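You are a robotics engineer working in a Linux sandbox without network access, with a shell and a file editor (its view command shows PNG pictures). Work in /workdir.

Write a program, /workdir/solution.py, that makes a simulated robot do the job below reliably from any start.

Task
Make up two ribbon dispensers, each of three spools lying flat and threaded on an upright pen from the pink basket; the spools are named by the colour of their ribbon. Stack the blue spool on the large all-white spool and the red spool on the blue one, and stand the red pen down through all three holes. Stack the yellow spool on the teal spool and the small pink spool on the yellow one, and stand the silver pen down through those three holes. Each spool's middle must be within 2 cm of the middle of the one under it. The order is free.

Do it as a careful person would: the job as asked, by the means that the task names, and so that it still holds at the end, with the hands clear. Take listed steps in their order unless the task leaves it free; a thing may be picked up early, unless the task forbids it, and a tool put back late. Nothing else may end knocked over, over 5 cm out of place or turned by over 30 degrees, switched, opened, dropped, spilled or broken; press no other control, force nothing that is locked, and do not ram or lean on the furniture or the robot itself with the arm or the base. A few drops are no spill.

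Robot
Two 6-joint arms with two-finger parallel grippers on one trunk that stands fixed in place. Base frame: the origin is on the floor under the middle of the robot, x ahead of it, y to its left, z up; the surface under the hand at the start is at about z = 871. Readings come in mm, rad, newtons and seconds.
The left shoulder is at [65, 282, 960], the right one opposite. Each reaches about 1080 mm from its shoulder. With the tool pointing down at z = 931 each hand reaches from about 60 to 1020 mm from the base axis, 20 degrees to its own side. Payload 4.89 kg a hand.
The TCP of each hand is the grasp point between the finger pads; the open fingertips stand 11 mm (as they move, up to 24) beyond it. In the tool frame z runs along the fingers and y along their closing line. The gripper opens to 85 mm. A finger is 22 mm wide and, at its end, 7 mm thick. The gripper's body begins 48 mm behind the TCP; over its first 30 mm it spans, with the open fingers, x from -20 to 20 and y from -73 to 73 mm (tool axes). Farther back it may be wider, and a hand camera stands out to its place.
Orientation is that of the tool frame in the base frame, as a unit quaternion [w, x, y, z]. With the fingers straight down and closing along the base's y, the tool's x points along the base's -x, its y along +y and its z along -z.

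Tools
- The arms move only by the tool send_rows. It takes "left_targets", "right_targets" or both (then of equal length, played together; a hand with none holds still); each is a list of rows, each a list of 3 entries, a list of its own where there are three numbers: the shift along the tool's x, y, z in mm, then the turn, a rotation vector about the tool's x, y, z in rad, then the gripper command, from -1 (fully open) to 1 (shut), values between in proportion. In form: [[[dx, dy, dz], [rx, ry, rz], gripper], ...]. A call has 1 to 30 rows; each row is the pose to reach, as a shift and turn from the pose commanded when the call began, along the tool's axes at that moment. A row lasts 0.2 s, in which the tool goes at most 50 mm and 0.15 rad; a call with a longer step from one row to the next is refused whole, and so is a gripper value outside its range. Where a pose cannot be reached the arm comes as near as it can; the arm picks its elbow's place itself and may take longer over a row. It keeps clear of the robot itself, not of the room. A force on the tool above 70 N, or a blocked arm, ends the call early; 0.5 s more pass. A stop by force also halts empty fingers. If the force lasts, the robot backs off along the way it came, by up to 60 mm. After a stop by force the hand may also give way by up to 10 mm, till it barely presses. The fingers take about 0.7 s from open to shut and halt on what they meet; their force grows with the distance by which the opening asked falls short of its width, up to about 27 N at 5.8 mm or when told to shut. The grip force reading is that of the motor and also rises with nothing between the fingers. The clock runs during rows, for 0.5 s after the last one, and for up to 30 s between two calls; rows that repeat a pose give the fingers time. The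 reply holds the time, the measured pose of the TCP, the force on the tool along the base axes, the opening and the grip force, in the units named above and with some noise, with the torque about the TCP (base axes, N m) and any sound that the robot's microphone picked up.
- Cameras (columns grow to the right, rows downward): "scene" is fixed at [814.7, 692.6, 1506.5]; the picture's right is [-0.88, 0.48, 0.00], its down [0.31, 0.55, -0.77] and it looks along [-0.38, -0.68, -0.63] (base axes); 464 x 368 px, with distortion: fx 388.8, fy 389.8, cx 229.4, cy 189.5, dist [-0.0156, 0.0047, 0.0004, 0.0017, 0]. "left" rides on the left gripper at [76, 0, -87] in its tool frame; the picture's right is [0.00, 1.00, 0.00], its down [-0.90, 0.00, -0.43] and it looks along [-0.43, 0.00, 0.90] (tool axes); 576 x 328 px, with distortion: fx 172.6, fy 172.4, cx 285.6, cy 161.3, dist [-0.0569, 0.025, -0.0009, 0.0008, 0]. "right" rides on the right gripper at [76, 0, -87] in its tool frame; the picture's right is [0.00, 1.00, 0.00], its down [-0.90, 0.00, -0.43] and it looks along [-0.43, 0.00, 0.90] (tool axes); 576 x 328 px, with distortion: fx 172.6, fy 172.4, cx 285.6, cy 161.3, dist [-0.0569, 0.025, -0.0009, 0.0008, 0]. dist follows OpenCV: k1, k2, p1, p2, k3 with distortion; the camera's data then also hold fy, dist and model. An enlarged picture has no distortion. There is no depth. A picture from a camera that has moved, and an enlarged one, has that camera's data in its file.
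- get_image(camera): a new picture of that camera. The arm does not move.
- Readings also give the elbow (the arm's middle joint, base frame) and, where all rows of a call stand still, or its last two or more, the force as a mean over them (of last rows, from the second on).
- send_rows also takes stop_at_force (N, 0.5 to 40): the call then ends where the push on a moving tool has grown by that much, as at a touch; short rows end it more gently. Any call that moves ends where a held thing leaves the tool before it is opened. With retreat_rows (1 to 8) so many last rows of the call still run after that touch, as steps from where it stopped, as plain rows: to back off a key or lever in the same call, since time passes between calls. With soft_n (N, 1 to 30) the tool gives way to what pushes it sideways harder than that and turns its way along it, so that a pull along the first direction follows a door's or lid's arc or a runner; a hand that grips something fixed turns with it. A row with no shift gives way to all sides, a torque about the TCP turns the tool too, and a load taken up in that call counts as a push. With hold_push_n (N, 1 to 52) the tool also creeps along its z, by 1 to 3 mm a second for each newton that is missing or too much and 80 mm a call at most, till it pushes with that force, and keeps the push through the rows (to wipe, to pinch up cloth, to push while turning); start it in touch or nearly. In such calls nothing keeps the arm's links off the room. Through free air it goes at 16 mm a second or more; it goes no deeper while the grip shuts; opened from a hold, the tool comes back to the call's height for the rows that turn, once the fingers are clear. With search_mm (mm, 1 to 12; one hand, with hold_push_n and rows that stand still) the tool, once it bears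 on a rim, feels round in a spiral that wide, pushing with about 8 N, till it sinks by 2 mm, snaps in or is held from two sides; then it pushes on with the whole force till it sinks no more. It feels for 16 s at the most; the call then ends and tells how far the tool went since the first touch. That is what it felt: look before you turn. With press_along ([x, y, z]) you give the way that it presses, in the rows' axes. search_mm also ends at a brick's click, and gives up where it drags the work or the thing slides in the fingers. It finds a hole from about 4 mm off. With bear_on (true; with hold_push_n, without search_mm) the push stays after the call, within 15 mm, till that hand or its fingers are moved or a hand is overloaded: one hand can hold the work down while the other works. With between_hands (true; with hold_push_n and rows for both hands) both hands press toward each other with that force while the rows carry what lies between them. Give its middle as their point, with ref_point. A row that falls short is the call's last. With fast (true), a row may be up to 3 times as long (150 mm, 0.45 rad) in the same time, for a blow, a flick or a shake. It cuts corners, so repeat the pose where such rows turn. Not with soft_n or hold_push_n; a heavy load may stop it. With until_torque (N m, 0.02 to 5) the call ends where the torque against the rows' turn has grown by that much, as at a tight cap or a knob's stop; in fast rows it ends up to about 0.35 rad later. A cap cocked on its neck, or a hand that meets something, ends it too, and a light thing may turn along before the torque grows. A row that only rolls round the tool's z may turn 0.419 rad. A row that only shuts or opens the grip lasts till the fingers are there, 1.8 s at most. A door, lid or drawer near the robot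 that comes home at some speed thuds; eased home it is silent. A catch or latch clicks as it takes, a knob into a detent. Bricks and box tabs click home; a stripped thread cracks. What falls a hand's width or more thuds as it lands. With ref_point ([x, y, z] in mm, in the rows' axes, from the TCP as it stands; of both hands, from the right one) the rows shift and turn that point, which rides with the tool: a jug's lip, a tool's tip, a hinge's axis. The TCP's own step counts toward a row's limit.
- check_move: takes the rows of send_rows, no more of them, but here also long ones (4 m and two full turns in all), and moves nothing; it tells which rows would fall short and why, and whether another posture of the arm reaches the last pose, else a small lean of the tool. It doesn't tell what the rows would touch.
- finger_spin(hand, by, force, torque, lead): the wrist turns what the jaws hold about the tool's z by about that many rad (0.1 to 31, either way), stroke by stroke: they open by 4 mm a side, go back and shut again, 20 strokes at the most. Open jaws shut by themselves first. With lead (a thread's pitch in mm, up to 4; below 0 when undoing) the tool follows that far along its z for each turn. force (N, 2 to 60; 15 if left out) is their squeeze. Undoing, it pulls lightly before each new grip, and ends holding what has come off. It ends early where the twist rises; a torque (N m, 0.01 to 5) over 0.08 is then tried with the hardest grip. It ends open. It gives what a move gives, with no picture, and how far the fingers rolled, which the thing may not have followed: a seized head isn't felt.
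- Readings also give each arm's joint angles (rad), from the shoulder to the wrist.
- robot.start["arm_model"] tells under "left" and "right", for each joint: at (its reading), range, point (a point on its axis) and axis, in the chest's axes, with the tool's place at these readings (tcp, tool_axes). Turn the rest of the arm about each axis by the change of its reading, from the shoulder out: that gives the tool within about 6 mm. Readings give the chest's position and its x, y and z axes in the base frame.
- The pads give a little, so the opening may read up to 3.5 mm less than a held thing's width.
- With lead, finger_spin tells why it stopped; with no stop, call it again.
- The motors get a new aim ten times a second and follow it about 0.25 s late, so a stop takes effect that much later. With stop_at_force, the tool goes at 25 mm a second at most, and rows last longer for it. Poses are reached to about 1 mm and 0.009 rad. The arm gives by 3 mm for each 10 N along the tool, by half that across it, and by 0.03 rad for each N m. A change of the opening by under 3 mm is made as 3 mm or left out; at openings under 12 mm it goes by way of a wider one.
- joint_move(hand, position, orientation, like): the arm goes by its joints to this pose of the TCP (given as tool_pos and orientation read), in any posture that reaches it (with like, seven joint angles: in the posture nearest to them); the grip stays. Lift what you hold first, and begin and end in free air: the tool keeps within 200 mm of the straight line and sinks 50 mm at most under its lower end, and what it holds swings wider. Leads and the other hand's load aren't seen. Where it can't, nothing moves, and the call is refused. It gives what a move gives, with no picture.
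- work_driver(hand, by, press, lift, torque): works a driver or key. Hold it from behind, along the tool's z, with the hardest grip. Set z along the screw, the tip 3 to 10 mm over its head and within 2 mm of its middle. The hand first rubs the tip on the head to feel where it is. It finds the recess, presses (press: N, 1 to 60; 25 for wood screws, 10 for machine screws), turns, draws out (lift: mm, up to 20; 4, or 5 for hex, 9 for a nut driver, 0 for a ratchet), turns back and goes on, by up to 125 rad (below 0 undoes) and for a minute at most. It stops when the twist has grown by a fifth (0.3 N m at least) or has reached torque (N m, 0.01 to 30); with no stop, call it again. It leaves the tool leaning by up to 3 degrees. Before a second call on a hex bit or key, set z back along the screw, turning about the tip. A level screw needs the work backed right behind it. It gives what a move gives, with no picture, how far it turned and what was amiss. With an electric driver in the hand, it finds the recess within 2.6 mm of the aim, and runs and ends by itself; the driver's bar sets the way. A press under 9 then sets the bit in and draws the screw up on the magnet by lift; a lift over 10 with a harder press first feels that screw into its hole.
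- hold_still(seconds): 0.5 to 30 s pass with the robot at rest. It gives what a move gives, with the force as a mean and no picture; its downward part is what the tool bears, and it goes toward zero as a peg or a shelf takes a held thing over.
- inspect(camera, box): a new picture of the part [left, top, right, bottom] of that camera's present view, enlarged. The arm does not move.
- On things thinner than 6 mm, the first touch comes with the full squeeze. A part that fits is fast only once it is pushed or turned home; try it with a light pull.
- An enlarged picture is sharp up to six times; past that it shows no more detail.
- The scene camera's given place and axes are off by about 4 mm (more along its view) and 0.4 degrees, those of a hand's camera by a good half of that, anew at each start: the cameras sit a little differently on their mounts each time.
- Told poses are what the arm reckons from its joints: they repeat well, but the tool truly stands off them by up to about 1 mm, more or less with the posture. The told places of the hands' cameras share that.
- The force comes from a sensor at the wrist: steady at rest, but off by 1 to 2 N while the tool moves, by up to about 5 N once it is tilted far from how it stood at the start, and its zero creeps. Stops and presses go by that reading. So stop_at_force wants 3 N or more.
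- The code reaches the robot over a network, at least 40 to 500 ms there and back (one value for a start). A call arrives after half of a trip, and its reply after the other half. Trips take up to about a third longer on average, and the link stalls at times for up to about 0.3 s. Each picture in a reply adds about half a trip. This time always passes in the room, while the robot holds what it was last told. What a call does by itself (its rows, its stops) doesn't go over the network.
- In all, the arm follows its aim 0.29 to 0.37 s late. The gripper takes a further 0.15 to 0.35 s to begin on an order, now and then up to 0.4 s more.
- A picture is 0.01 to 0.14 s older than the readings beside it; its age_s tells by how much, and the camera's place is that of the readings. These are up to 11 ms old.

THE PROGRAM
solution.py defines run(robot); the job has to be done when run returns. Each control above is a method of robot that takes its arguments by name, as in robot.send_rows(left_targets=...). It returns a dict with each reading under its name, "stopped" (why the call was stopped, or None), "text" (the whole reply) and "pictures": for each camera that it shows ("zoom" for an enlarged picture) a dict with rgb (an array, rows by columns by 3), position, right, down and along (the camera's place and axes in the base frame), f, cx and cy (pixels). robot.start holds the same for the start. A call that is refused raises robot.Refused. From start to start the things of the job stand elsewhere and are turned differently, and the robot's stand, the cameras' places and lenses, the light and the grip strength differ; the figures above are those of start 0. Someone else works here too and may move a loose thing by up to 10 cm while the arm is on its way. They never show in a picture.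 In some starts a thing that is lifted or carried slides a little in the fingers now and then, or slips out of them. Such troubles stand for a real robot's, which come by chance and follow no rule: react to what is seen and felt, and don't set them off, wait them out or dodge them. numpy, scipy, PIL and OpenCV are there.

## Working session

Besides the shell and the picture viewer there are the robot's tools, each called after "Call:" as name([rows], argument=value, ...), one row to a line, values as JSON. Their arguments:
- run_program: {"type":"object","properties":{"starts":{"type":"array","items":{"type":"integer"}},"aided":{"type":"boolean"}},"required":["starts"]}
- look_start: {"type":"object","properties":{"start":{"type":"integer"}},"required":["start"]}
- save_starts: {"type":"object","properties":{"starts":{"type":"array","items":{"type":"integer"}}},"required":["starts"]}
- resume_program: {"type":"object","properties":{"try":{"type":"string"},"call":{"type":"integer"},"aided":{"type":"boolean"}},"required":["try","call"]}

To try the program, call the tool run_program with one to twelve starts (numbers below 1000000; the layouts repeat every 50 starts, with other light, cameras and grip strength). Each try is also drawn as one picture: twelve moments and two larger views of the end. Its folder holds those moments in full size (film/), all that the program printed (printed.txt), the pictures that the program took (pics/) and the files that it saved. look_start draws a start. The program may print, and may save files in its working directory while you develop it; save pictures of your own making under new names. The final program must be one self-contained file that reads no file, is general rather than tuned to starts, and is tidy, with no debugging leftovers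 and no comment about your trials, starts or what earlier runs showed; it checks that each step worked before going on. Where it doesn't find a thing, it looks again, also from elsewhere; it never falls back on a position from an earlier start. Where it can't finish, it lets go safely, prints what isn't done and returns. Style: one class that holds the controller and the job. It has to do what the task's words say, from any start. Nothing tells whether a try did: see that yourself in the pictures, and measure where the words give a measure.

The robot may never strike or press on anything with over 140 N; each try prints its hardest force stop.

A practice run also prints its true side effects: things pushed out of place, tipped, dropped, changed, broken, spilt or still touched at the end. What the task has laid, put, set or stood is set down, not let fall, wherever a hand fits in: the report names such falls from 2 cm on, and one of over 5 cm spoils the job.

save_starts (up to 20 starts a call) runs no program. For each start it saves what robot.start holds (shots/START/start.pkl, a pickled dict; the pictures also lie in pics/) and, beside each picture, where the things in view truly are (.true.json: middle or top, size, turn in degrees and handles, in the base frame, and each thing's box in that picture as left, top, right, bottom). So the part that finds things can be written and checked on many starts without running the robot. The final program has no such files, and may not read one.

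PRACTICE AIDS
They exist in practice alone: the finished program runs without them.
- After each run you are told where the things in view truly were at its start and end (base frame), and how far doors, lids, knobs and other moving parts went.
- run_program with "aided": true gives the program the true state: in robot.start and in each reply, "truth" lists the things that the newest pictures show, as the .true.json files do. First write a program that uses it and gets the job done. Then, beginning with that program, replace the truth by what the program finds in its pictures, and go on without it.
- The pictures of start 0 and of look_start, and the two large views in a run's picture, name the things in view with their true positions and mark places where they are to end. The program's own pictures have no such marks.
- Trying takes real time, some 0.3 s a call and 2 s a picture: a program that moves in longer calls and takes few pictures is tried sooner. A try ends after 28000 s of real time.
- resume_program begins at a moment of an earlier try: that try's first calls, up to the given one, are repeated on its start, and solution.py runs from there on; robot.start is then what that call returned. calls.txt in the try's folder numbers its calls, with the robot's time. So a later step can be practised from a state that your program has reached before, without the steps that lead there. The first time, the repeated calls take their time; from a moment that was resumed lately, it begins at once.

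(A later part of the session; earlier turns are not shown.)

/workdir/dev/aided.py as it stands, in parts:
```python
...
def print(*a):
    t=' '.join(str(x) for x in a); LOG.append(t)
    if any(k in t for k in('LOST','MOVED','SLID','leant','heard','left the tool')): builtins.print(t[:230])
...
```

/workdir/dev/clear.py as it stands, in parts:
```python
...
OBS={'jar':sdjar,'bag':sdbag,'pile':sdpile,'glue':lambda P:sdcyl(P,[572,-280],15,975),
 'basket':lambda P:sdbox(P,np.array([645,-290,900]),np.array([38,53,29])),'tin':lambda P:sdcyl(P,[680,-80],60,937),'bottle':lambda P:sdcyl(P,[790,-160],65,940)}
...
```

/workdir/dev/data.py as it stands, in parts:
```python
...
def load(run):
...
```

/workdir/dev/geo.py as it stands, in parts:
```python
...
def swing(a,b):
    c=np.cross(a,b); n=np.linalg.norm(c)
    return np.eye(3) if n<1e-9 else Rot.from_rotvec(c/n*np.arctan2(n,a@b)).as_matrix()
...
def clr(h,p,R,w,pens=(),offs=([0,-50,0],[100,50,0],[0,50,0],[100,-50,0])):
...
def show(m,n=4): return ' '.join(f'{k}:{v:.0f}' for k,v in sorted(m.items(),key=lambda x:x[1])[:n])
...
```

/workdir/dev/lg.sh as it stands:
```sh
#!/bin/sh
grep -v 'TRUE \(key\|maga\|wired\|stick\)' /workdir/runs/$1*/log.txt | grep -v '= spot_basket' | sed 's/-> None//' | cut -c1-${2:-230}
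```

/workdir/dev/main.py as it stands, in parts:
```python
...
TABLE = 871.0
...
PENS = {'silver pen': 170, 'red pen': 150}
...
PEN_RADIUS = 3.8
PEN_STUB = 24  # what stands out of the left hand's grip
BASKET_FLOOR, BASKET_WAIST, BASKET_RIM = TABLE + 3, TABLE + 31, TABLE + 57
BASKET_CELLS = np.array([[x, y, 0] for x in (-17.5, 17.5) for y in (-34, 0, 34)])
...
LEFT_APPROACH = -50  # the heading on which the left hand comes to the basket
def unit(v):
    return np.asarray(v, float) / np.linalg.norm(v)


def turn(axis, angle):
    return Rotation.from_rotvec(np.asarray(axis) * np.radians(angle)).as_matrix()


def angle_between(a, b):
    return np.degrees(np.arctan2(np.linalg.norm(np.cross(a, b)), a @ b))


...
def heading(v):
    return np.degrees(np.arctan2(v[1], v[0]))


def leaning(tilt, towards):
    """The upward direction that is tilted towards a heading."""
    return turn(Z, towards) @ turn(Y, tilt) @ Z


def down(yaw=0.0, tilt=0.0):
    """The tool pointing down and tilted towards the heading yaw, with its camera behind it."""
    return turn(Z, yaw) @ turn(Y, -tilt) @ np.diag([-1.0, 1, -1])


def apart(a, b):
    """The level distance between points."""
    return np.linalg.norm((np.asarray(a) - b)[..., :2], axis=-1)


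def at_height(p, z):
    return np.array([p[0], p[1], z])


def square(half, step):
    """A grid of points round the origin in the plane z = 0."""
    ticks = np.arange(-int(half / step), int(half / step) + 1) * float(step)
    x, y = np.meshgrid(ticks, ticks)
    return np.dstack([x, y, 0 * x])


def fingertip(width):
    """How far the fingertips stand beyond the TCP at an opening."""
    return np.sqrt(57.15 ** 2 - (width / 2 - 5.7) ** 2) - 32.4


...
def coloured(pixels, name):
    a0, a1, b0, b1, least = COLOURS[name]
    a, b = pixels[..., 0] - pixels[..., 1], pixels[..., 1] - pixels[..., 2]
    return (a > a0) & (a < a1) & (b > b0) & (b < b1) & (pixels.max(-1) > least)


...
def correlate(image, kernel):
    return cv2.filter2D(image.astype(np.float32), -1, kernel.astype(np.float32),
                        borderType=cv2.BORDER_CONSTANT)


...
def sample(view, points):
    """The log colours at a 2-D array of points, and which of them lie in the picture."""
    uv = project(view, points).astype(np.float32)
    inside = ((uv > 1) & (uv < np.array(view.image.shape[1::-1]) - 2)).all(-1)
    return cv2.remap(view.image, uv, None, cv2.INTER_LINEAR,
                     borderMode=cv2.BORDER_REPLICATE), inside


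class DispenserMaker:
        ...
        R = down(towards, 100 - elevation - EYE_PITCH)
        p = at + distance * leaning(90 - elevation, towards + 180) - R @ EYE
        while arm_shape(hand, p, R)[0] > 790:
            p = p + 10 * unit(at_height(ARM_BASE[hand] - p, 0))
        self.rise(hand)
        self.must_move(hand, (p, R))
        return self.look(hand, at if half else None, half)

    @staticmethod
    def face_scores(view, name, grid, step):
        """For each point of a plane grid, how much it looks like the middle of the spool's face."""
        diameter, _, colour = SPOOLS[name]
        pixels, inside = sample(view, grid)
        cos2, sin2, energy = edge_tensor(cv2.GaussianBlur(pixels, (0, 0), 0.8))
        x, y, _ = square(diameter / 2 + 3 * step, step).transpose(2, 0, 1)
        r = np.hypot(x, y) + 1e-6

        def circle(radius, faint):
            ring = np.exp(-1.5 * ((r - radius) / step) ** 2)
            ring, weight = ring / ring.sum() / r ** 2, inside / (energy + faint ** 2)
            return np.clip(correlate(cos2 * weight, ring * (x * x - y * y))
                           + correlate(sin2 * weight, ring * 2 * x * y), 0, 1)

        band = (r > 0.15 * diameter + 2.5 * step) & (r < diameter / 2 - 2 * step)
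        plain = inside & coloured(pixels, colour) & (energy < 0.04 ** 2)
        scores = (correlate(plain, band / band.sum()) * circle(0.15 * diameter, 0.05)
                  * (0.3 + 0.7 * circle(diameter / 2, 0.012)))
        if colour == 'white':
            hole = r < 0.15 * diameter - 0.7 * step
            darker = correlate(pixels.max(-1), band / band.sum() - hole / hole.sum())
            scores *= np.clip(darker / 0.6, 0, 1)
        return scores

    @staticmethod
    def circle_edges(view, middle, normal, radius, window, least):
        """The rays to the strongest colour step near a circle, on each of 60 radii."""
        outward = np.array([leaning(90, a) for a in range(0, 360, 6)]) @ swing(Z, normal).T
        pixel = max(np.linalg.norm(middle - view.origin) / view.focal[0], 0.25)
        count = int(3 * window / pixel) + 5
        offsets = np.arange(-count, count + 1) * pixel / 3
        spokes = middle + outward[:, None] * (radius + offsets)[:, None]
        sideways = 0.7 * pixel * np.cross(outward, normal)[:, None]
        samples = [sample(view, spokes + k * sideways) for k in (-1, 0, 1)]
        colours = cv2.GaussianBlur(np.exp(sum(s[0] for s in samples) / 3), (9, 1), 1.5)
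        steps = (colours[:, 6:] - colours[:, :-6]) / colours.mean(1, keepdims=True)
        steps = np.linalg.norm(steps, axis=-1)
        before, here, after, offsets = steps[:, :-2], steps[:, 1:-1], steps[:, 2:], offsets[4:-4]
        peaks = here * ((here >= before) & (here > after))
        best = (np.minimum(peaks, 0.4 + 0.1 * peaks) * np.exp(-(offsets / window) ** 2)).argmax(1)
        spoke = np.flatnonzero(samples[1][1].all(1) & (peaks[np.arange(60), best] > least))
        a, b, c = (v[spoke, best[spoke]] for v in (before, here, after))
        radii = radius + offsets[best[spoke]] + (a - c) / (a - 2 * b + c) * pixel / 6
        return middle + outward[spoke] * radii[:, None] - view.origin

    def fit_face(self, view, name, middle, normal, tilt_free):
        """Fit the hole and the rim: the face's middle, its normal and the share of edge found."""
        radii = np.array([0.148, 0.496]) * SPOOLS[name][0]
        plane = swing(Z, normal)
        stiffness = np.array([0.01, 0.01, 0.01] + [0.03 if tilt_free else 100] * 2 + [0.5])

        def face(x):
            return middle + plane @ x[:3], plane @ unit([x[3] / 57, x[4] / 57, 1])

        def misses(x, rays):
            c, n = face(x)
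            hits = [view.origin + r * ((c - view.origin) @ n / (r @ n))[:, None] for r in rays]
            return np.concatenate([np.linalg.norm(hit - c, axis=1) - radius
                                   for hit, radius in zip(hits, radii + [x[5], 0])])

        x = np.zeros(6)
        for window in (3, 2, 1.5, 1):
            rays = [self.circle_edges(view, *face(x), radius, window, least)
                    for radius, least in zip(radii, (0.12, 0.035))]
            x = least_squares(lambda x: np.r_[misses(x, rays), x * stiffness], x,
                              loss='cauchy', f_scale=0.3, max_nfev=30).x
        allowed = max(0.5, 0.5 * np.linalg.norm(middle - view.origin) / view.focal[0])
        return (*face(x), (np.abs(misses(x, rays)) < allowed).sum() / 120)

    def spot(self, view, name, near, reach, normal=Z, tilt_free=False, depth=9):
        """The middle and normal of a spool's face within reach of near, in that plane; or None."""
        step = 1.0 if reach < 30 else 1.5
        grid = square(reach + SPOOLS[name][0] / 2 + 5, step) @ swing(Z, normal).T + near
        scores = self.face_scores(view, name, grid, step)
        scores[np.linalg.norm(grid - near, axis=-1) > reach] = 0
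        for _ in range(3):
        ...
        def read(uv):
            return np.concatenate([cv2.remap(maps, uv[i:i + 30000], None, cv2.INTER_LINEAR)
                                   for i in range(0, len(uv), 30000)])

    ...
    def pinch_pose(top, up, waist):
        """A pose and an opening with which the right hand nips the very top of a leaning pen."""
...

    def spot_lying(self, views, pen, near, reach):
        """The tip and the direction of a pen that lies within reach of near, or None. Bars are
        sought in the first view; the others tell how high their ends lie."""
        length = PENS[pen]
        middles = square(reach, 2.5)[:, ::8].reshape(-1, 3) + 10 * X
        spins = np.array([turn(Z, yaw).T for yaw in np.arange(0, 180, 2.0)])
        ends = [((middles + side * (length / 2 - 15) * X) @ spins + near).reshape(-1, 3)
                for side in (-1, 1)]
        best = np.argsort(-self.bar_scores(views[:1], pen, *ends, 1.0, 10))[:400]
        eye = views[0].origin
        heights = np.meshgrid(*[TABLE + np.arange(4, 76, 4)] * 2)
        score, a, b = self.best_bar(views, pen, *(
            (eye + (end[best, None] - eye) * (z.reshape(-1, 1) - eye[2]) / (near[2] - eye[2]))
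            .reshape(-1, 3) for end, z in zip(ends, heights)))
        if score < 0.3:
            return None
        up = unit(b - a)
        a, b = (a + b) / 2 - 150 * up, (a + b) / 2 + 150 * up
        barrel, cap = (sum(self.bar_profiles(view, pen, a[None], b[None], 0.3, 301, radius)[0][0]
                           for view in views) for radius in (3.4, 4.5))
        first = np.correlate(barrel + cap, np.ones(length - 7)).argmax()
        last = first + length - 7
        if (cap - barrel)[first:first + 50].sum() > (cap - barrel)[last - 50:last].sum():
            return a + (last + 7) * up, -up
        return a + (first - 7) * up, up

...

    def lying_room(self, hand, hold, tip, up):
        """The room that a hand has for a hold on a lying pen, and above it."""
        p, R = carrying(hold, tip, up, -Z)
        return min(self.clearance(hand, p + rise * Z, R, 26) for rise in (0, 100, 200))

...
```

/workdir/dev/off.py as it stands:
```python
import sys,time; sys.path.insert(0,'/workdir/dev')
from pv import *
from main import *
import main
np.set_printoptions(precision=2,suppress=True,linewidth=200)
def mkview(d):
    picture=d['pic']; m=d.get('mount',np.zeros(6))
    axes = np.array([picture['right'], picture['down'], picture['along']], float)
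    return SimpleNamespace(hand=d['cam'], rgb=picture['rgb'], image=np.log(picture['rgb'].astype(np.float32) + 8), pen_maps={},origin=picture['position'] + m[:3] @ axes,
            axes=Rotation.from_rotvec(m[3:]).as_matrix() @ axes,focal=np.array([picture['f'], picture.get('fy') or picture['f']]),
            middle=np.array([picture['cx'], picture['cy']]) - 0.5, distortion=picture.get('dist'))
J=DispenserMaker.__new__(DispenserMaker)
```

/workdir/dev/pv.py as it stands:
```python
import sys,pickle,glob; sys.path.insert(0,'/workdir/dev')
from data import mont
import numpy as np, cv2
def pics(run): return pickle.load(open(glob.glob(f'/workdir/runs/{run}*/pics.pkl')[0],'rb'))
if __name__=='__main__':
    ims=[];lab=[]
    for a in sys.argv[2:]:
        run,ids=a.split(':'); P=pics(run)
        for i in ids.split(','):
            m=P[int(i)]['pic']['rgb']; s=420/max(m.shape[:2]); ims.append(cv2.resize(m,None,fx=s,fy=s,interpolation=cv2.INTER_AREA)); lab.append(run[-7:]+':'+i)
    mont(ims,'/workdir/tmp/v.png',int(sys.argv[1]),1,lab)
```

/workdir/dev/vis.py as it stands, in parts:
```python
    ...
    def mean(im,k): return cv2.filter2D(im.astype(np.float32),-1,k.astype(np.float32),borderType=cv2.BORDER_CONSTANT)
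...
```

```bash
cd /workdir; sh dev/lg.sh 012_start52 190 | awk '/^#350 /,/^#395 /' | grep -v "pic \|best_bar" | head -64; sed -n 1,60p dev/clear.py
```

```text
#350 717.5 l [651.4, -325.2, 1125.3] F [-0.7, -0.6, -1.0] w 0.0 rows 8  HARNESS let go of red pen 
   = draw_from_basket -> (([ 57.54,  -0.  , 123.83]), ([-0.46,  0.  , -0.89])) 
> thread red pen
#351 718.8 l [651.4, -325.2, 1125.3] F [-0.8, -0.7, -1.2] w 30.0 rows 1   
#352 720.8 l [633.3, -303.9, 1179.2] F [-0.7, -1.0, -1.2] w 30.0 rows 6   
#353 725.7 l [478.5, 399.5, 1179.0] F [0.3, -0.5, 0.1] w 30.0 rows 21   
> find_in_basket red pen
#354 727.8 r [563.1, -312.2, 1124.4] F [0.1, -0.9, 2.1] w 85.2 rows 7   
      TRUE red pen [646.0, -323.0, 941.0] -> [679.0, -358.0, 940.0] tilt 33 yaw -128.0
#356 730.2 r [612.3, -248.3, 1124.5] F [-0.3, -0.7, 2.2] w 85.2 rows 8   
#358 732.9 r [701.5, -240.9, 1124.3] F [-0.6, 0.0, -0.4] w 85.2 rows 9   
   = find_in_basket -> (([ 650.2 , -325.92,  876.08]), ([ 0.37, -0.4 ,  0.84])) ('ERR', ([-0.97,  1.88, -1.16]), 'tilt 33.2', 33, 'az -47')
> draw_from_basket red pen [ 650.2 -325.9  876.1] [ 0.4 -0.4  0.8]
>> lean_over red pen [ 650.2 -325.9  876.1] [ 0.4 -0.4  0.8]
#360 738.6 r [705.5, -364.9, 1054.9] F [-3.8, 4.7, 15.2] w 62.1 rows 9   
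      TRUE button jar lid [788.0, -335.0, 1050.0] -> [820.0, -357.0, 1050.0] tilt 0 yaw -75.0
      TRUE amber button jar [788.0, -335.0, 956.0] -> [820.0, -357.0, 956.0] tilt 0 yaw -75.0
   = sideways_error right red pen [ 679.89 -358.13  943.02] [ 704.01 -384.3   997.41] -> [ 0.22 -0.08 -0.08] 
#362 739.9 r [705.8, -366.1, 1054.6] F [-2.3, 2.0, 2.0] w 62.1 rows 2 5 stopped in row 1 (right hand): the force on the tool changed by as much as was asked; the commanded pose now l 
#363 741.2 r [705.9, -365.8, 1054.9] F [-3.2, -0.6, 1.7] w 62.1 rows 3   
   = feel_in right [ 690.45 -372.58 1011.47] [-0.39 -0.14 -0.91] -> False 
#364 743.1 r [722.0, -358.9, 1096.4] F [-0.1, -0.6, -1.1] w 62.4 rows 6   
#365 744.6 r [708.4, -319.4, 1146.3] F [-0.2, -0.4, -0.8] w 62.4 rows 4   
> find_in_basket red pen
#366 748.3 r [563.6, -312.2, 1125.0] F [0.4, -0.8, 2.2] w 85.2 rows 15   
#368 750.7 r [612.6, -248.3, 1124.8] F [0.2, -0.7, 1.9] w 85.2 rows 8   
#370 753.4 r [701.2, -240.8, 1124.5] F [-0.7, -0.4, 0.7] w 85.2 rows 9   
   = find_in_basket -> (([ 651.95, -330.  ,  875.94]), ([ 0.36, -0.36,  0.86])) ('ERR', ([0.23, 1.11, 0.42]), 'tilt 30.7', 33, 'az -45')
> draw_from_basket red pen [ 652.  -330.   875.9] [ 0.4 -0.4  0.9]
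>> lean_over red pen [ 652.  -330.   875.9] [ 0.4 -0.4  0.9]
#372 758.5 r [704.0, -364.3, 1053.5] F [-2.0, 1.6, 5.7] w 62.1 rows 8   
      TRUE button jar lid [820.0, -357.0, 1050.0] -> [823.0, -360.0, 1050.0] tilt 0 yaw -73.0
      TRUE amber button jar [820.0, -357.0, 956.0] -> [823.0, -360.0, 956.0] tilt 0 yaw -73.0
   = sideways_error right red pen [ 681.05 -358.68  944.72] [ 704.7  -381.99 1000.6 ] -> [ 0.23 -0.08 -0.07] 
#374 759.8 r [704.1, -364.8, 1053.5] F [-1.0, 0.9, 3.0] w 62.4 rows 2 5 stopped in row 1 (right hand): the force on the tool changed by as much as was asked; the commanded pose now l 
#375 761.1 r [705.1, -364.8, 1054.0] F [-1.4, -1.5, 1.0] w 62.1 rows 3   
   = feel_in right [ 690.46 -370.59 1014.02] [-0.36 -0.15 -0.92] -> False 
#376 762.8 r [720.9, -357.3, 1095.1] F [-0.6, -0.1, -1.2] w 62.4 rows 5   
#377 764.3 r [706.2, -317.6, 1145.6] F [-0.2, -0.4, -0.9] w 62.4 rows 4   
> find_in_basket red pen
#378 768.0 r [564.3, -312.4, 1124.9] F [0.3, -0.9, 2.1] w 85.2 rows 15   
#380 770.5 r [612.1, -248.2, 1124.7] F [-0.5, -0.7, 1.8] w 85.2 rows 8   
#382 773.1 r [701.2, -240.4, 1123.9] F [-0.6, -0.1, 0.0] w 85.2 rows 9   
   = find_in_basket -> (([ 650.47, -329.43,  875.97]), ([ 0.37, -0.36,  0.85])) ('ERR', ([-0.68,  1.38,  0.08]), 'tilt 31.3', 33, 'az -44')
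> draw_from_basket red pen [ 650.5 -329.4  876. ] [ 0.4 -0.4  0.9]
>> lean_over red pen [ 650.5 -329.4  876. ] [ 0.4 -0.4  0.9]
#384 778.3 r [705.2, -364.4, 1053.3] F [-3.4, 2.0, 6.6] w 62.1 rows 9   
      TRUE button jar lid [823.0, -360.0, 1050.0] -> [827.0, -365.0, 1050.0] tilt 0 yaw -70.0
      TRUE amber button jar [823.0, -360.0, 956.0] -> [827.0, -365.0, 956.0] tilt 0 yaw -70.0
   = sideways_error right red pen [ 680.18 -358.44  944.35] [ 704.31 -382.    999.91] -> [ 0.68 -0.23 -0.23] 
#386 779.5 r [705.1, -364.7, 1053.2] F [-1.5, 0.5, 1.7] w 62.4 rows 2 5 stopped in row 1 (right hand): the force on the tool changed by as much as was asked; the commanded pose now l 
#387 780.8 r [705.7, -364.4, 1054.1] F [-2.2, -0.2, 1.6] w 62.1 rows 3   
   = feel_in right [ 690.68 -370.75 1013.33] [-0.36 -0.15 -0.92] -> False 
#388 782.5 r [721.6, -357.7, 1094.6] F [-0.5, -0.2, -1.3] w 62.4 rows 5   
#389 784.1 r [707.6, -317.9, 1144.6] F [-0.2, -0.6, -1.1] w 62.4 rows 4   
> find_in_basket red pen
#390 787.8 r [563.8, -311.7, 1125.4] F [0.5, -0.8, 2.1] w 85.2 rows 15   
#392 790.2 r [612.4, -248.7, 1124.3] F [-0.6, -0.4, 1.7] w 85.2 rows 8   
#394 792.8 r [701.6, -241.0, 1123.9] F [-0.8, -0.2, 0.1] w 85.2 rows 9   
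import sys; sys.path.insert(0,'/workdir/dev')
from kin import *
def ext(w): return 11+np.sqrt(57.15**2-(w/2-5.7)**2)-43.7
def boxpts(x0,x1,y0,y1,z0,z1,st=5):
    g=lambda a,b: np.linspace(a,b,max(2,int(abs(b-a)/st)+1))
    return np.stack(np.meshgrid(g(x0,x1),g(y0,y1),g(z0,z1)),-1).reshape(-1,3)
def gripper(w):
    e=ext(w);h=w/2;parts={'pad':[],'hand':[]}
    for s in(1,-1):
        parts['pad'].append(boxpts(-11,11,s*h,s*(h+7),e,e-38,3)); parts['pad'].append(boxpts(-9,9,s*(h+7),s*(h+14),e-6,e-38,3))
        a=np.array([h+33,e-43]);b=np.array([63+w*.11,-62-w*.33])
        for t in np.linspace(0,1,10):
            y,z=a+(b-a)*t; parts['hand'].append(boxpts(-19,19,0,s*y,z,z-2,8))
    parts['hand']+= [boxpts(-53,-30,-17,17,-84,-120,8),boxpts(65,100,-13,13,-84,-116,8),boxpts(-20,20,-45,45,-60,-102,8)]
    an=np.linspace(0,6.28,24)
    parts['hand'].append(np.array([[39*np.cos(a),39*np.sin(a),-z] for a in an for z in range(102,300,12)]))
    return {k:np.vstack(v) for k,v in parts.items()}
def sdbox(P,c,h):
    q=np.abs(P-c)-h; return np.linalg.norm(np.maximum(q,0),axis=1)+np.minimum(q.max(1),0)
def sdcyl(P,c,r,z1,z0=871):
    q=np.stack([np.linalg.norm(P[:,:2]-c,axis=1)-r,np.abs(P[:,2]-(z0+z1)/2)-(z1-z0)/2],1); return np.linalg.norm(np.maximum(q,0),axis=1)+np.minimum(q.max(1),0)
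prof=np.array([[84,871],[86,940],[87,980],[84,990],[80,1000],[77,1010],[72,1017],[63,1024],[61,1030],[61,1042],[66,1042.1],[66,1058]])
pp=np.vstack([np.linspace(prof[i],prof[i+1],12) for i in range(len(prof)-1)]+[np.linspace([66,1058],[0,1058],30)])
def sdjar(P):
    r=np.linalg.norm(P[:,:2]-[788,-285],axis=1); d=np.hypot(r[:,None]-pp[:,0],P[:,2:3]-pp[:,1]).min(1)
    return np.where((r<np.interp(P[:,2],prof[:,1],prof[:,0]))&(P[:,2]<1058),-d,d)
def sdbag(P):
    c=np.array([600,-513,1160]);h=np.array([75,138,51.]);k=(np.abs((P-c)/h)**2.6).sum(1)**(1/2.6)
    return (k-1)/k*np.linalg.norm(P-c,axis=1)*.85
def sdpile(P):
    return np.min([sdbox(P,np.array([(455+x1)/2,(y-620)/2,(z0+z1)/2]),np.array([(x1-455)/2,(y+620)/2,(z1-z0)/2])) for z0,z1,y,x1 in ((871,965,-372,735),(965,1010,-399,735),(1010,1036,-412,715),(1036,1055,-403,733),(1055,1095,-425,722),(1095,1113,-412,720))],0)
OBS={'jar':sdjar,'bag':sdbag,'pile':sdpile,'glue':lambda P:sdcyl(P,[572,-280],15,975),
 'basket':lambda P:sdbox(P,np.array([645,-290,900]),np.array([38,53,29])),'tin':lambda P:sdcyl(P,[680,-80],60,937),'bottle':lambda P:sdcyl(P,[790,-160],65,940)}
def clearance(p,R,w,off,q0=None):
    q,e=ik('right',p+off,R,q0); J=fk('right',q)[2]-off
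    G=gripper(w); out={}
    ax4=(J[4]-J[3]);ax4/=np.linalg.norm(ax4); ax5=(J[5]-J[4]);ax5/=np.linalg.norm(ax5)
    arm=np.vstack([np.linspace(J[2],J[3],20),np.linspace(J[3]-ax4*25,J[4],8),np.linspace(J[4]-ax5*25,J[5],8)])
    for k,f in OBS.items():
        out['pad-'+k]=f(G['pad']@R.T+p).min(); out['hand-'+k]=f(G['hand']@R.T+p).min(); out['arm-'+k]=f(arm).min()-45
    return out,q,e
def frame(d,gam,phi,flip=False):
    # tool z makes the angle gam with the pen's downward axis; phi is the azimuth of approach
    h=np.array([np.cos(np.radians(phi)),np.sin(np.radians(phi)),0]); 
    ax=np.cross([0,0,1],d); Q=Rot.from_rotvec(ax/np.linalg.norm(ax)*np.arccos(d[2])).as_matrix()
    R=Q@down(phi,gam)
    return R@rz(180) if flip else R
def dirv(t,a): t,a=np.radians([t,a]); return np.array([np.sin(t)*np.cos(a),np.sin(t)*np.sin(a),np.cos(t)])
PENS={'red':(np.array([682,-282,947.]),dirv(20,3),150),'silver':(np.array([681,-346,952.]),dirv(28,-53.7),170)}
if __name__=='__main__':
  for name,depth,s,gams,phis in (('silver',16,22,(40,55,65,75,85),(-20,-30,-40,-50,-60)),('red',5,20,(15,20,25,35,55,65,75,85,95),(3,-5,-12,-20))):
    c,d,L=PENS[name]
    for gam in gams:
      for phi in phis:
        R=frame(d,gam,phi); g=np.radians(gam); w=18
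        n=R[:,2]-d*(R[:,2]@d); n/=np.linalg.norm(n)
        top=c+d*L/2
        if name=='red':
            corner=top-d*s+n*depth; p=corner-R@[-11 if gam<90 else 11,0,ext(9)]
        else: p=top-d*s-R[:,2]*(ext(9)-depth)
```

```bash
cd /workdir; cp dev/main.py dev/main_v2.py; cat > tmp/p1.py <<'E'
import re
s=open('/workdir/dev/main.py').read()
a=s.index("    def spot_lying(self, views, pen, near, reach):"); b=s.index("    def lying_room(self")
s=s[:a]+'''    @staticmethod
    def lying_signs(view, pen, grid):
        """How much each point of a grid looks like a pen that lies along the grid's rows."""
        step = np.linalg.norm(grid[0, 1] - grid[0, 0])
        pixels, inside = sample(view, grid)
        pixels = cv2.GaussianBlur(pixels, (0, 0), 2 / step, sigmaY=0.9 / step)
        red, green, blue = pixels.transpose(2, 0, 1)

        def sides(values, gap):
            return np.array([np.roll(values, side * round(gap / step), 0) for side in (-1, 1)])

        def over(values, others, least, full):
            return np.clip(((values - others).min(0) - least) / (full - least), 0, 1)

        signs = inside & coloured(pixels, pen)
        if pen == 'red pen':
            return signs * over(red - green, sides(red - green, 7.5), 0, 0.5)
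        # Silver is a little bluer than the table, with a light back between two shaded flanks.
        light = pixels.mean(-1)
        return (signs * over(blue - red, sides(blue - red, 7.5), -0.01, 0.02)
                * over(light, sides(light, 4.5), -0.01, 0.05)
                * (0.3 + 0.7 * over(sides(light, 9), sides(light, 4.5), -0.01, 0.03)))

    def spot_lying(self, view, pen, near, reach, step, yaws):
        """The score, middle and direction of the line on the table that looks most like a pen."""
        matches = []
        for yaw in yaws:
            grid = lattice(reach + PENS[pen] / 2, reach + 10, step) @ turn(Z, yaw).T
            grid += at_height(near, TABLE + PEN_RADIUS)
            signs = self.lying_signs(view, pen, grid) * (grid[..., 1] > self.basket[0][1] - 60)
            length = round((PENS[pen] - 15) / step)
            scores = cv2.GaussianBlur(correlate(signs, np.ones((1, length)) / length),
                                      (0, 0), 1 / step)
            best = np.unravel_index(scores.argmax(), scores.shape)
            matches.append((scores[best], grid[best], turn(Z, yaw) @ X))
        return max(matches, key=lambda match: match[0])

    def fit_lying(self, views, pen, near, yaw):
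        """The score, tip and direction of a pen that lies about there: each view gives a plane
        that holds it, and the groove under its cap tells how it lies along them."""
        matches = [self.spot_lying(view, pen, near, 40, 0.75, yaw + np.arange(-15, 15, 0.6))
                   for view in views]
        best = max(match[0] for match in matches)
        planes = [(0.02 * Z, at_height(near, TABLE + PEN_RADIUS))]
        planes += [(score * unit(np.cross(along, point - view.origin)), point)
                   for view, (score, point, along) in zip(views, matches) if score > 0.45 * best]
        up = np.linalg.svd([normal for normal, _ in planes])[2][-1]
        planes.append((up, near))
        middle = np.linalg.lstsq([n for n, _ in planes], [n @ p for n, p in planes], rcond=None)[0]
        length, fits = PENS[pen], []
        for up in (up, -up):
            line = middle + np.arange(-160, 161)[:, None] * up
            signs, grooves = [], []
            for view in views:
                across = unit(np.cross(up, middle - view.origin))
                strip = line + np.arange(-10, 11)[:, None, None] * across
                signs.append(self.lying_signs(view, pen, strip)[9:12].max(0))
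                light = sample(view, strip[8:13])[0].max(-1).mean(0)
                grooves.append(np.minimum(np.roll(light, 3), np.roll(light, -3)) - light)
            barrel = np.correlate(np.sort(signs, 0)[-2:].mean(0), np.arange(length) > 7) / length
            groove = np.median(grooves, 0)[round(0.68 * length):][:len(barrel)]
            scores = barrel + 0.15 * np.tanh(np.maximum(groove, 0) / 0.08)
            fits.append((scores.max(), line[scores.argmax()], up))
        return max(fits, key=lambda fit: fit[0])

    def find_lying(self, pen):
        pass

'''+s[b:]
s=s.replace('''def square(half, step):
    """A grid of points round the origin in the plane z = 0."""
    ticks = np.arange(-int(half / step), int(half / step) + 1) * float(step)
    x, y = np.meshgrid(ticks, ticks)
    return np.dstack([x, y, 0 * x])
''','''def lattice(half_x, half_y, step):
    """A grid of points round the origin in the plane z = 0."""
    x, y = np.meshgrid(*(np.arange(-int(half / step), int(half / step) + 1) * float(step)
                         for half in (half_x, half_y)))
    return np.dstack([x, y, 0 * x])


def square(half, step):
    return lattice(half, half, step)
''')
open('/workdir/dev/main.py','w').write(s)
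E
python tmp/p1.py; cat > tmp/r3.py <<'E'
from off import *
D=pickle.load(open('/workdir/tmp/lying.pkl','rb'))
seen=set(); part=int(sys.argv[1])
for k,d in enumerate(D):
    pen=d['pen']; t=d['T'][pen]; c=np.array(t['centre']); key=(d['run'],pen,tuple(np.round(c/15)),tuple(np.round(d['at']/50)))
    if d['wide'] or key in seen or (pen=='red pen')!=(part==1): continue
    seen.add(key); V=[mkview(g) for g in d['G']]
    J.basket=(np.array([645,-340,900]),0)
    t0=time.time()
    s,m,al=J.spot_lying(V[0],pen,d['at'],60,1.5,np.arange(0,180,1.5))
    ms=[J.spot_lying(v,pen,m,40,.75,heading(al)+np.arange(-15,15,.6))[0] for v in V]
    sc,tip,up=J.fit_lying(V,pen,m,heading(al))
    e=tip+up*PENS[pen]/2-c; true=d['true'] and apart(c,d['at'])<60
    print(k,d['run'],pen[:3],'TRUE' if true else 'none','coarse %.2f'%s,np.array(ms),'fit %.2f'%sc,*(('along %.1f'%(e@up),'side %.1f'%(e@np.cross(up,Z)),'z %.1f'%e[2],'tilt %.0f/%d'%(angle_between(up,Z),t['tilt'])) if true else (np.round(tip),np.round(up,1))),'%.1fs'%(time.time()-t0),flush=True)
E
(dev/py tmp/r3.py 0 > tmp/o0.txt &  dev/py tmp/r3.py 1 > tmp/o1.txt; wait); grep TRUE tmp/o0.txt tmp/o1.txt -h; grep -h none tmp/o0.txt | sort -k11 | awk '{for(i=1;i<=NF;i++) if($i=="fit") print $(i+1),$0}' | sort -r | head -12 | cut -c6-
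```

```text
43 start29 sil TRUE coarse 0.35 [0.37 0.37 0.47] fit 0.87 along -2.1 side -0.9 z -1.0 tilt 70/67 8.9s
47 start29 sil TRUE coarse 0.43 [0.43 0.34 0.41] fit 0.79 along -0.8 side -0.2 z 2.0 tilt 91/92 8.3s
64 start29 sil TRUE coarse 0.44 [0.45 0.32 0.45] fit 0.85 along -1.2 side 0.9 z 0.1 tilt 89/90 8.2s
66 start29 sil TRUE coarse 0.77 [0.84 0.6  0.86] fit 1.08 along 0.6 side 0.5 z 2.1 tilt 90/90 7.7s
68 start52 sil TRUE coarse 0.69 [0.73 0.57 0.4 ] fit 1.10 along -0.0 side -1.0 z 2.0 tilt 92/91 6.2s
70 start52 sil TRUE coarse 0.72 [0.77 0.23 0.83] fit 1.07 along -0.4 side 0.4 z 1.2 tilt 90/90 6.1s
83 start53 sil TRUE coarse 0.69 [0.74 0.52 0.5 ] fit 0.99 along -0.9 side -1.6 z -2.3 tilt 88/89 5.4s
123 start56 sil TRUE coarse 0.28 [0.32 0.6  0.39] fit 0.80 along 2.2 side -3.0 z 4.2 tilt 89/92 5.1s
146 start58 sil TRUE coarse 0.60 [0.6  0.58 0.47] fit 0.96 along -1.3 side 0.0 z 2.1 tilt 90/89 5.2s
156 start58 sil TRUE coarse 0.50 [0.51 0.2  0.32] fit 0.66 along -0.7 side -0.6 z 1.4 tilt 90/90 5.2s
181 start58 sil TRUE coarse 0.69 [0.79 0.45 0.53] fit 0.93 along -1.3 side -0.4 z 1.7 tilt 90/90 5.3s
1 start25 red TRUE coarse 0.99 [1. 1. 1.] fit 1.09 along -1.2 side 1.4 z -0.2 tilt 90/90 7.7s
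6 start25 red TRUE coarse 1.00 [1. 1. 1.] fit 1.09 along 1.0 side 1.2 z 0.8 tilt 90/90 5.9s
12 start26 red TRUE coarse 0.99 [0.99 0.99 0.97] fit 1.07 along -2.1 side 0.1 z 1.2 tilt 90/90 5.7s
16 start26 red TRUE coarse 1.00 [1. 1. 1.] fit 1.09 along 0.9 side 0.2 z -0.2 tilt 90/90 5.9s
19 start26 red TRUE coarse 1.00 [1. 1. 1.] fit 1.09 along -0.1 side 1.3 z -0.2 tilt 90/90 5.8s
32 start27 red TRUE coarse 0.99 [1.   1.   0.99] fit 1.09 along 0.9 side -1.0 z 4.3 tilt 82/83 5.7s
37 start28 red TRUE coarse 0.74 [0.76 0.7  0.22] fit 0.90 along -0.7 side -0.7 z -0.2 tilt 90/90 6.2s
39 start28 red TRUE coarse 0.79 [0.78 0.79 0.99] fit 0.97 along 0.1 side -0.3 z -0.3 tilt 91/90 6.0s
52 start29 red TRUE coarse 0.99 [0.99 0.97 0.97] fit 1.10 along -0.6 side -0.1 z 0.8 tilt 97/96 7.0s
54 start29 red TRUE coarse 1.00 [1. 1. 1.] fit 1.09 along -0.8 side -0.2 z 0.7 tilt 96/97 5.8s
56 start29 red TRUE coarse 1.00 [1.   0.99 1.  ] fit 1.10 along 0.6 side -0.8 z 0.6 tilt 90/90 5.2s
58 start29 red TRUE coarse 1.00 [1. 1. 1.] fit 1.09 along 0.1 side -0.0 z 0.8 tilt 90/90 5.5s
85 start53 red TRUE coarse 1.00 [1. 1. 1.] fit 1.09 along -0.6 side -0.3 z -0.5 tilt 96/96 5.9s
93 start54 red TRUE coarse 0.99 [1.   0.37 1.  ] fit 1.05 along 0.2 side 0.8 z -0.2 tilt 90/90 6.1s
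115 start55 red TRUE coarse 0.99 [1.   0.99 0.99] fit 1.09 along 0.3 side 0.8 z -0.3 tilt 80/80 6.3s
117 start55 red TRUE coarse 0.99 [1. 1. 1.] fit 1.10 along 1.5 side -0.4 z -0.2 tilt 91/90 5.9s
125 start56 red TRUE coarse 1.00 [1.   0.99 0.99] fit 1.09 along 2.1 side 0.4 z -0.5 tilt 101/102 5.2s
128 start56 red TRUE coarse 0.99 [1. 1. 1.] fit 1.09 along 0.3 side 0.0 z -0.2 tilt 90/90 4.7s
142 start57 red TRUE coarse 0.98 [0.99 0.97 0.74] fit 1.07 along -1.1 side -0.0 z 0.1 tilt 90/90 5.5s
144 start57 red TRUE coarse 1.00 [1. 1. 1.] fit 1.02 along -1.3 side 0.3 z -2.2 tilt 90/90 5.8s
162 start58 red TRUE coarse 1.00 [1.   0.99 1.  ] fit 1.10 along -0.8 side -0.3 z 0.6 tilt 89/90 5.5s
164 start58 red TRUE coarse 0.99 [1.   0.96 1.  ] fit 1.10 along 0.4 side -0.5 z -0.2 tilt 90/90 4.9s
45 start29 sil none coarse 0.30 [0.43 0.37 0.49] fit 0.91 [614.  24. 884.] [ 0.9  0.4 -0.1] 6.8s
148 start58 sil none coarse 0.14 [0.16 0.15 0.16] fit 0.35 [745. -74. 926.] [ 0.3 -1.   0.1] 5.1s
134 start56 sil none coarse 0.13 [0.14 0.11 0.09] fit 0.32 [678. -82. 883.] [-0.1 -1.  -0. ] 5.2s
104 start55 sil none coarse 0.16 [0.16 0.13 0.12] fit 0.32 [ 677. -129.  886.] [-0.1 -1.   0. ] 5.1s
91 start54 sil none coarse 0.14 [0.14 0.12 0.11] fit 0.31 [577. -81. 883.] [-0.1 -1.   0. ] 5.3s
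177 start58 sil none coarse 0.16 [0.16 0.12 0.11] fit 0.31 [ 628. -180.  886.] [-0.1 -1.  -0. ] 5.3s
8 start26 sil none coarse 0.12 [0.13 0.12 0.12] fit 0.30 [678. -77. 884.] [-0.1 -1.   0. ] 9.7s
28 start27 sil none coarse 0.15 [0.15 0.13 0.11] fit 0.30 [679. -79. 885.] [-0.1 -1.   0. ] 6.1s
152 start58 sil none coarse 0.15 [0.15 0.12 0.11] fit 0.30 [ 628. -179.  884.] [-0.1 -1.   0. ] 5.3s
150 start58 sil none coarse 0.11 [0.11 0.07 0.12] fit 0.29 [ 614. -328.  886.] [ 0.1  1.  -0. ] 5.4s
76 start52 sil none coarse 0.12 [0.13 0.12 0.12] fit 0.28 [ 577. -177.  885.] [-0.1 -1.   0. ] 5.6s
74 start52 sil none coarse 0.12 [0.12 0.07 0.12] fit 0.28 [ 563. -325.  887.] [ 0.1  1.  -0. ] 6.9s
```

```bash
cd /workdir; cat > tmp/k1.py <<'E'
import geo
from off import *
def rest_poses():
    out=[]
    yaw=-9
    for cell in BASKET_CELLS@turn(Z,yaw).T+[645,-290,BASKET_WAIST]:
        for az in (45,135,-45,-135):
            for pen,L in PENS.items():
                d=leaning(90,az+yaw); foot=at_height(cell-d*15.5,875.5)
                for t in np.arange(32,5,-1):
                    up=leaning(t,az+yaw); P=foot+np.linspace(60,L,20)[:,None]*up
                    if min(geo.OBS[k](P).min() for k in('jar','pile','glue','bag'))>4: break
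                out.append((pen,foot,up))
    return out
STD=[(pen,c-d*L/2,d) for pen,(c,d,L) in(('red pen',geo.PENS['red']),('silver pen',geo.PENS['silver']))]
def true_clear(p,R,w,back=(0,20,40)):
    o={}
    for b in back:
        for k,v in geo.clr('right',p-b*R[:,2],R,w).items(): o[k]=min(o.get(k,99),v)
    return o
if __name__=='__main__':
  for pen,foot,up in STD+rest_poses():
    top=foot+PENS[pen]*up; waist=foot+up*(BASKET_WAIST-foot[2])/up[2]
    lean=np.degrees(np.arcsin(up@leaning(90,LEFT_APPROACH+180)))
    if lean<11:
        p,R,w,held=J.pinch_pose(top,up,waist); s='R '+geo.show(true_clear(p,R,w),3)
    else:
        R = swing(Z, up) @ down(LEFT_APPROACH, np.clip(58 - lean, 27, 42)); p = top - PEN_STUB * up - (fingertip(9) - 13) * R[:, 2]
        s='L '+geo.show(geo.clr('left',p,R,30),3)
    print(pen[:3],np.round(foot[:2]-[645,-290]),'t%.0f az%.0f'%(angle_between(up,Z),heading(up)),s)
E
dev/py tmp/k1.py; grep -h "= spot_basket" runs/011_start1[345]/log.txt | head -8
```

```text
red [11.  7.] t20 az3 R pad-jar:3 hand-jar:9 arm-bag:13
sil [ 12. -24.] t28 az-54 R reach:5 hand-jar:10 hand-bag:10
sil [-35. -40.] t32 az36 R pad-jar:24 arm-bag:26 hand-jar:31
red [-35. -40.] t32 az36 R arm-bag:9 hand-jar:24 pad-jar:27
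sil [-13. -43.] t32 az126 L pad-glue:9 hand-glue:32 pad-basket:56
red [-13. -43.] t32 az126 L pad-glue:-3 hand-glue:12 pad-basket:39
sil [-32. -18.] t32 az-54 R hand-bag:-19 arm-bag:2 hand-pile:3
red [-32. -18.] t32 az-54 R hand-bag:-13 arm-bag:4 hand-pile:12
sil [-10. -22.] t32 az-144 R hand-bag:-10 arm-bag:16 hand-pile:23
red [-10. -22.] t32 az-144 R hand-bag:-2 arm-bag:11 pad-pile:26
sil [-30.  -6.] t32 az36 R reach:27 pad-jar:29 hand-jar:36
red [-30.  -6.] t32 az36 R pad-jar:30 arm-bag:30 hand-jar:37
sil [ -8. -10.] t32 az126 L pad-glue:14 hand-glue:49 pad-basket:56
red [ -8. -10.] t32 az126 L pad-glue:0 hand-glue:32 pad-basket:39
sil [-26.  15.] t32 az-54 R hand-jar:-1 hand-bag:4 reach:15
red [-26.  15.] t32 az-54 R hand-jar:-6 hand-bag:13 arm-bag:17
sil [-5. 12.] t32 az-144 R hand-bag:21 arm-bag:26 pad-glue:40
red [-5. 12.] t32 az-144 R arm-bag:7 pad-glue:28 hand-bag:30
sil [-25.  27.] t32 az36 R reach:8 pad-jar:38 hand-jar:41
red [-25.  27.] t32 az36 R reach:25 pad-jar:37 hand-jar:46
sil [-3. 24.] t32 az126 L pad-glue:45 pad-basket:62 hand-tin:70
red [-3. 24.] t32 az126 L pad-glue:32 pad-basket:42 hand-glue:54
sil [-21.  49.] t32 az-54 R hand-jar:-13 reach:3 pad-jar:3
red [-21.  49.] t32 az-54 R hand-jar:-13 pad-jar:5 arm-bag:13
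sil [ 1. 45.] t32 az-144 R arm-bag:25 pad-glue:29 hand-bag:55
red [ 1. 45.] t32 az-144 R arm-bag:7 pad-glue:16 hand-glue:53
sil [ -1. -45.] t29 az36 R pad-jar:-3 hand-jar:4 arm-bag:17
red [ -1. -45.] t30 az36 R pad-jar:-4 hand-jar:2 arm-bag:3
sil [ 21. -49.] t32 az126 L pad-glue:21 hand-glue:25 pad-basket:55
red [ 21. -49.] t32 az126 L hand-glue:8 pad-glue:12 pad-basket:38
sil [  3. -24.] t32 az-54 R arm-bag:-13 reach:-4 hand-pile:1
red [  3. -24.] t32 az-54 R hand-jar:4 hand-bag:6 hand-pile:6
sil [ 25. -27.] t32 az-144 R hand-bag:-14 arm-bag:10 hand-pile:17
red [ 25. -27.] t32 az-144 R hand-bag:-7 arm-bag:3 hand-pile:24
sil [  5. -12.] t29 az36 R pad-jar:2 hand-jar:7 reach:19
red [  5. -12.] t29 az36 R pad-jar:0 hand-jar:13 arm-bag:18
sil [ 26. -15.] t32 az126 L pad-glue:27 hand-glue:33 pad-basket:55
red [ 26. -15.] t32 az126 L hand-glue:14 pad-glue:22 pad-basket:38
sil [ 8. 10.] t32 az-54 R arm-bag:-15 reach:-15 hand-jar:-10
red [ 8. 10.] t32 az-54 R hand-jar:-17 pad-jar:-6 arm-bag:-1
sil [30.  6.] t32 az-144 R hand-bag:16 arm-bag:20 pad-glue:36
red [30.  6.] t32 az-144 R arm-bag:3 pad-glue:17 hand-bag:24
sil [10. 22.] t32 az36 R reach:-18 pad-jar:8 hand-jar:9
red [10. 22.] t32 az36 R reach:-1 pad-jar:6 hand-jar:12
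sil [32. 18.] t32 az126 L pad-glue:51 pad-basket:56 hand-glue:59
red [32. 18.] t32 az126 L pad-basket:39 hand-glue:45 pad-glue:46
sil [13. 43.] t32 az-54 R hand-jar:-30 arm-bag:-29 reach:-27
red [13. 43.] t32 az-54 R hand-jar:-37 arm-bag:-27 pad-jar:-22
sil [35. 40.] t32 az-144 R arm-bag:21 pad-glue:32 hand-bag:50
red [35. 40.] t32 az-144 R arm-bag:4 pad-glue:15 hand-jar:41
   = spot_basket [ 690. -260.  928.] 170 -> (np.float32(0.6420782), ([ 696., -290.,  926.]), -3) 
   = spot_basket [ 696. -290.  926.] 40 -> (np.float32(0.48028857), ([ 696., -290.,  926.]), -3) 
   = spot_basket [ 696. -290.  926.] 40 -> (np.float32(0.59193456), ([ 696., -290.,  926.]), -3) 
   = spot_basket [ 696. -290.  926.] 40 -> (np.float32(0.4676745), ([ 696., -290.,  926.]), -3) 
   = spot_basket [ 696. -290.  926.] 40 -> (np.float32(0.48910847), ([ 696., -290.,  926.]), -3) 
   = spot_basket [ 696. -290.  926.] 40 -> (np.float32(0.5744188), ([ 696., -290.,  926.]), -3) 
   = spot_basket [ 696. -290.  926.] 40 -> (np.float32(0.51247597), ([ 696., -290.,  926.]), -3) 
   = spot_basket [ 696. -290.  926.] 40 -> (np.float32(0.49191582), ([ 697.5, -288.5,  926. ]), -3) 
```

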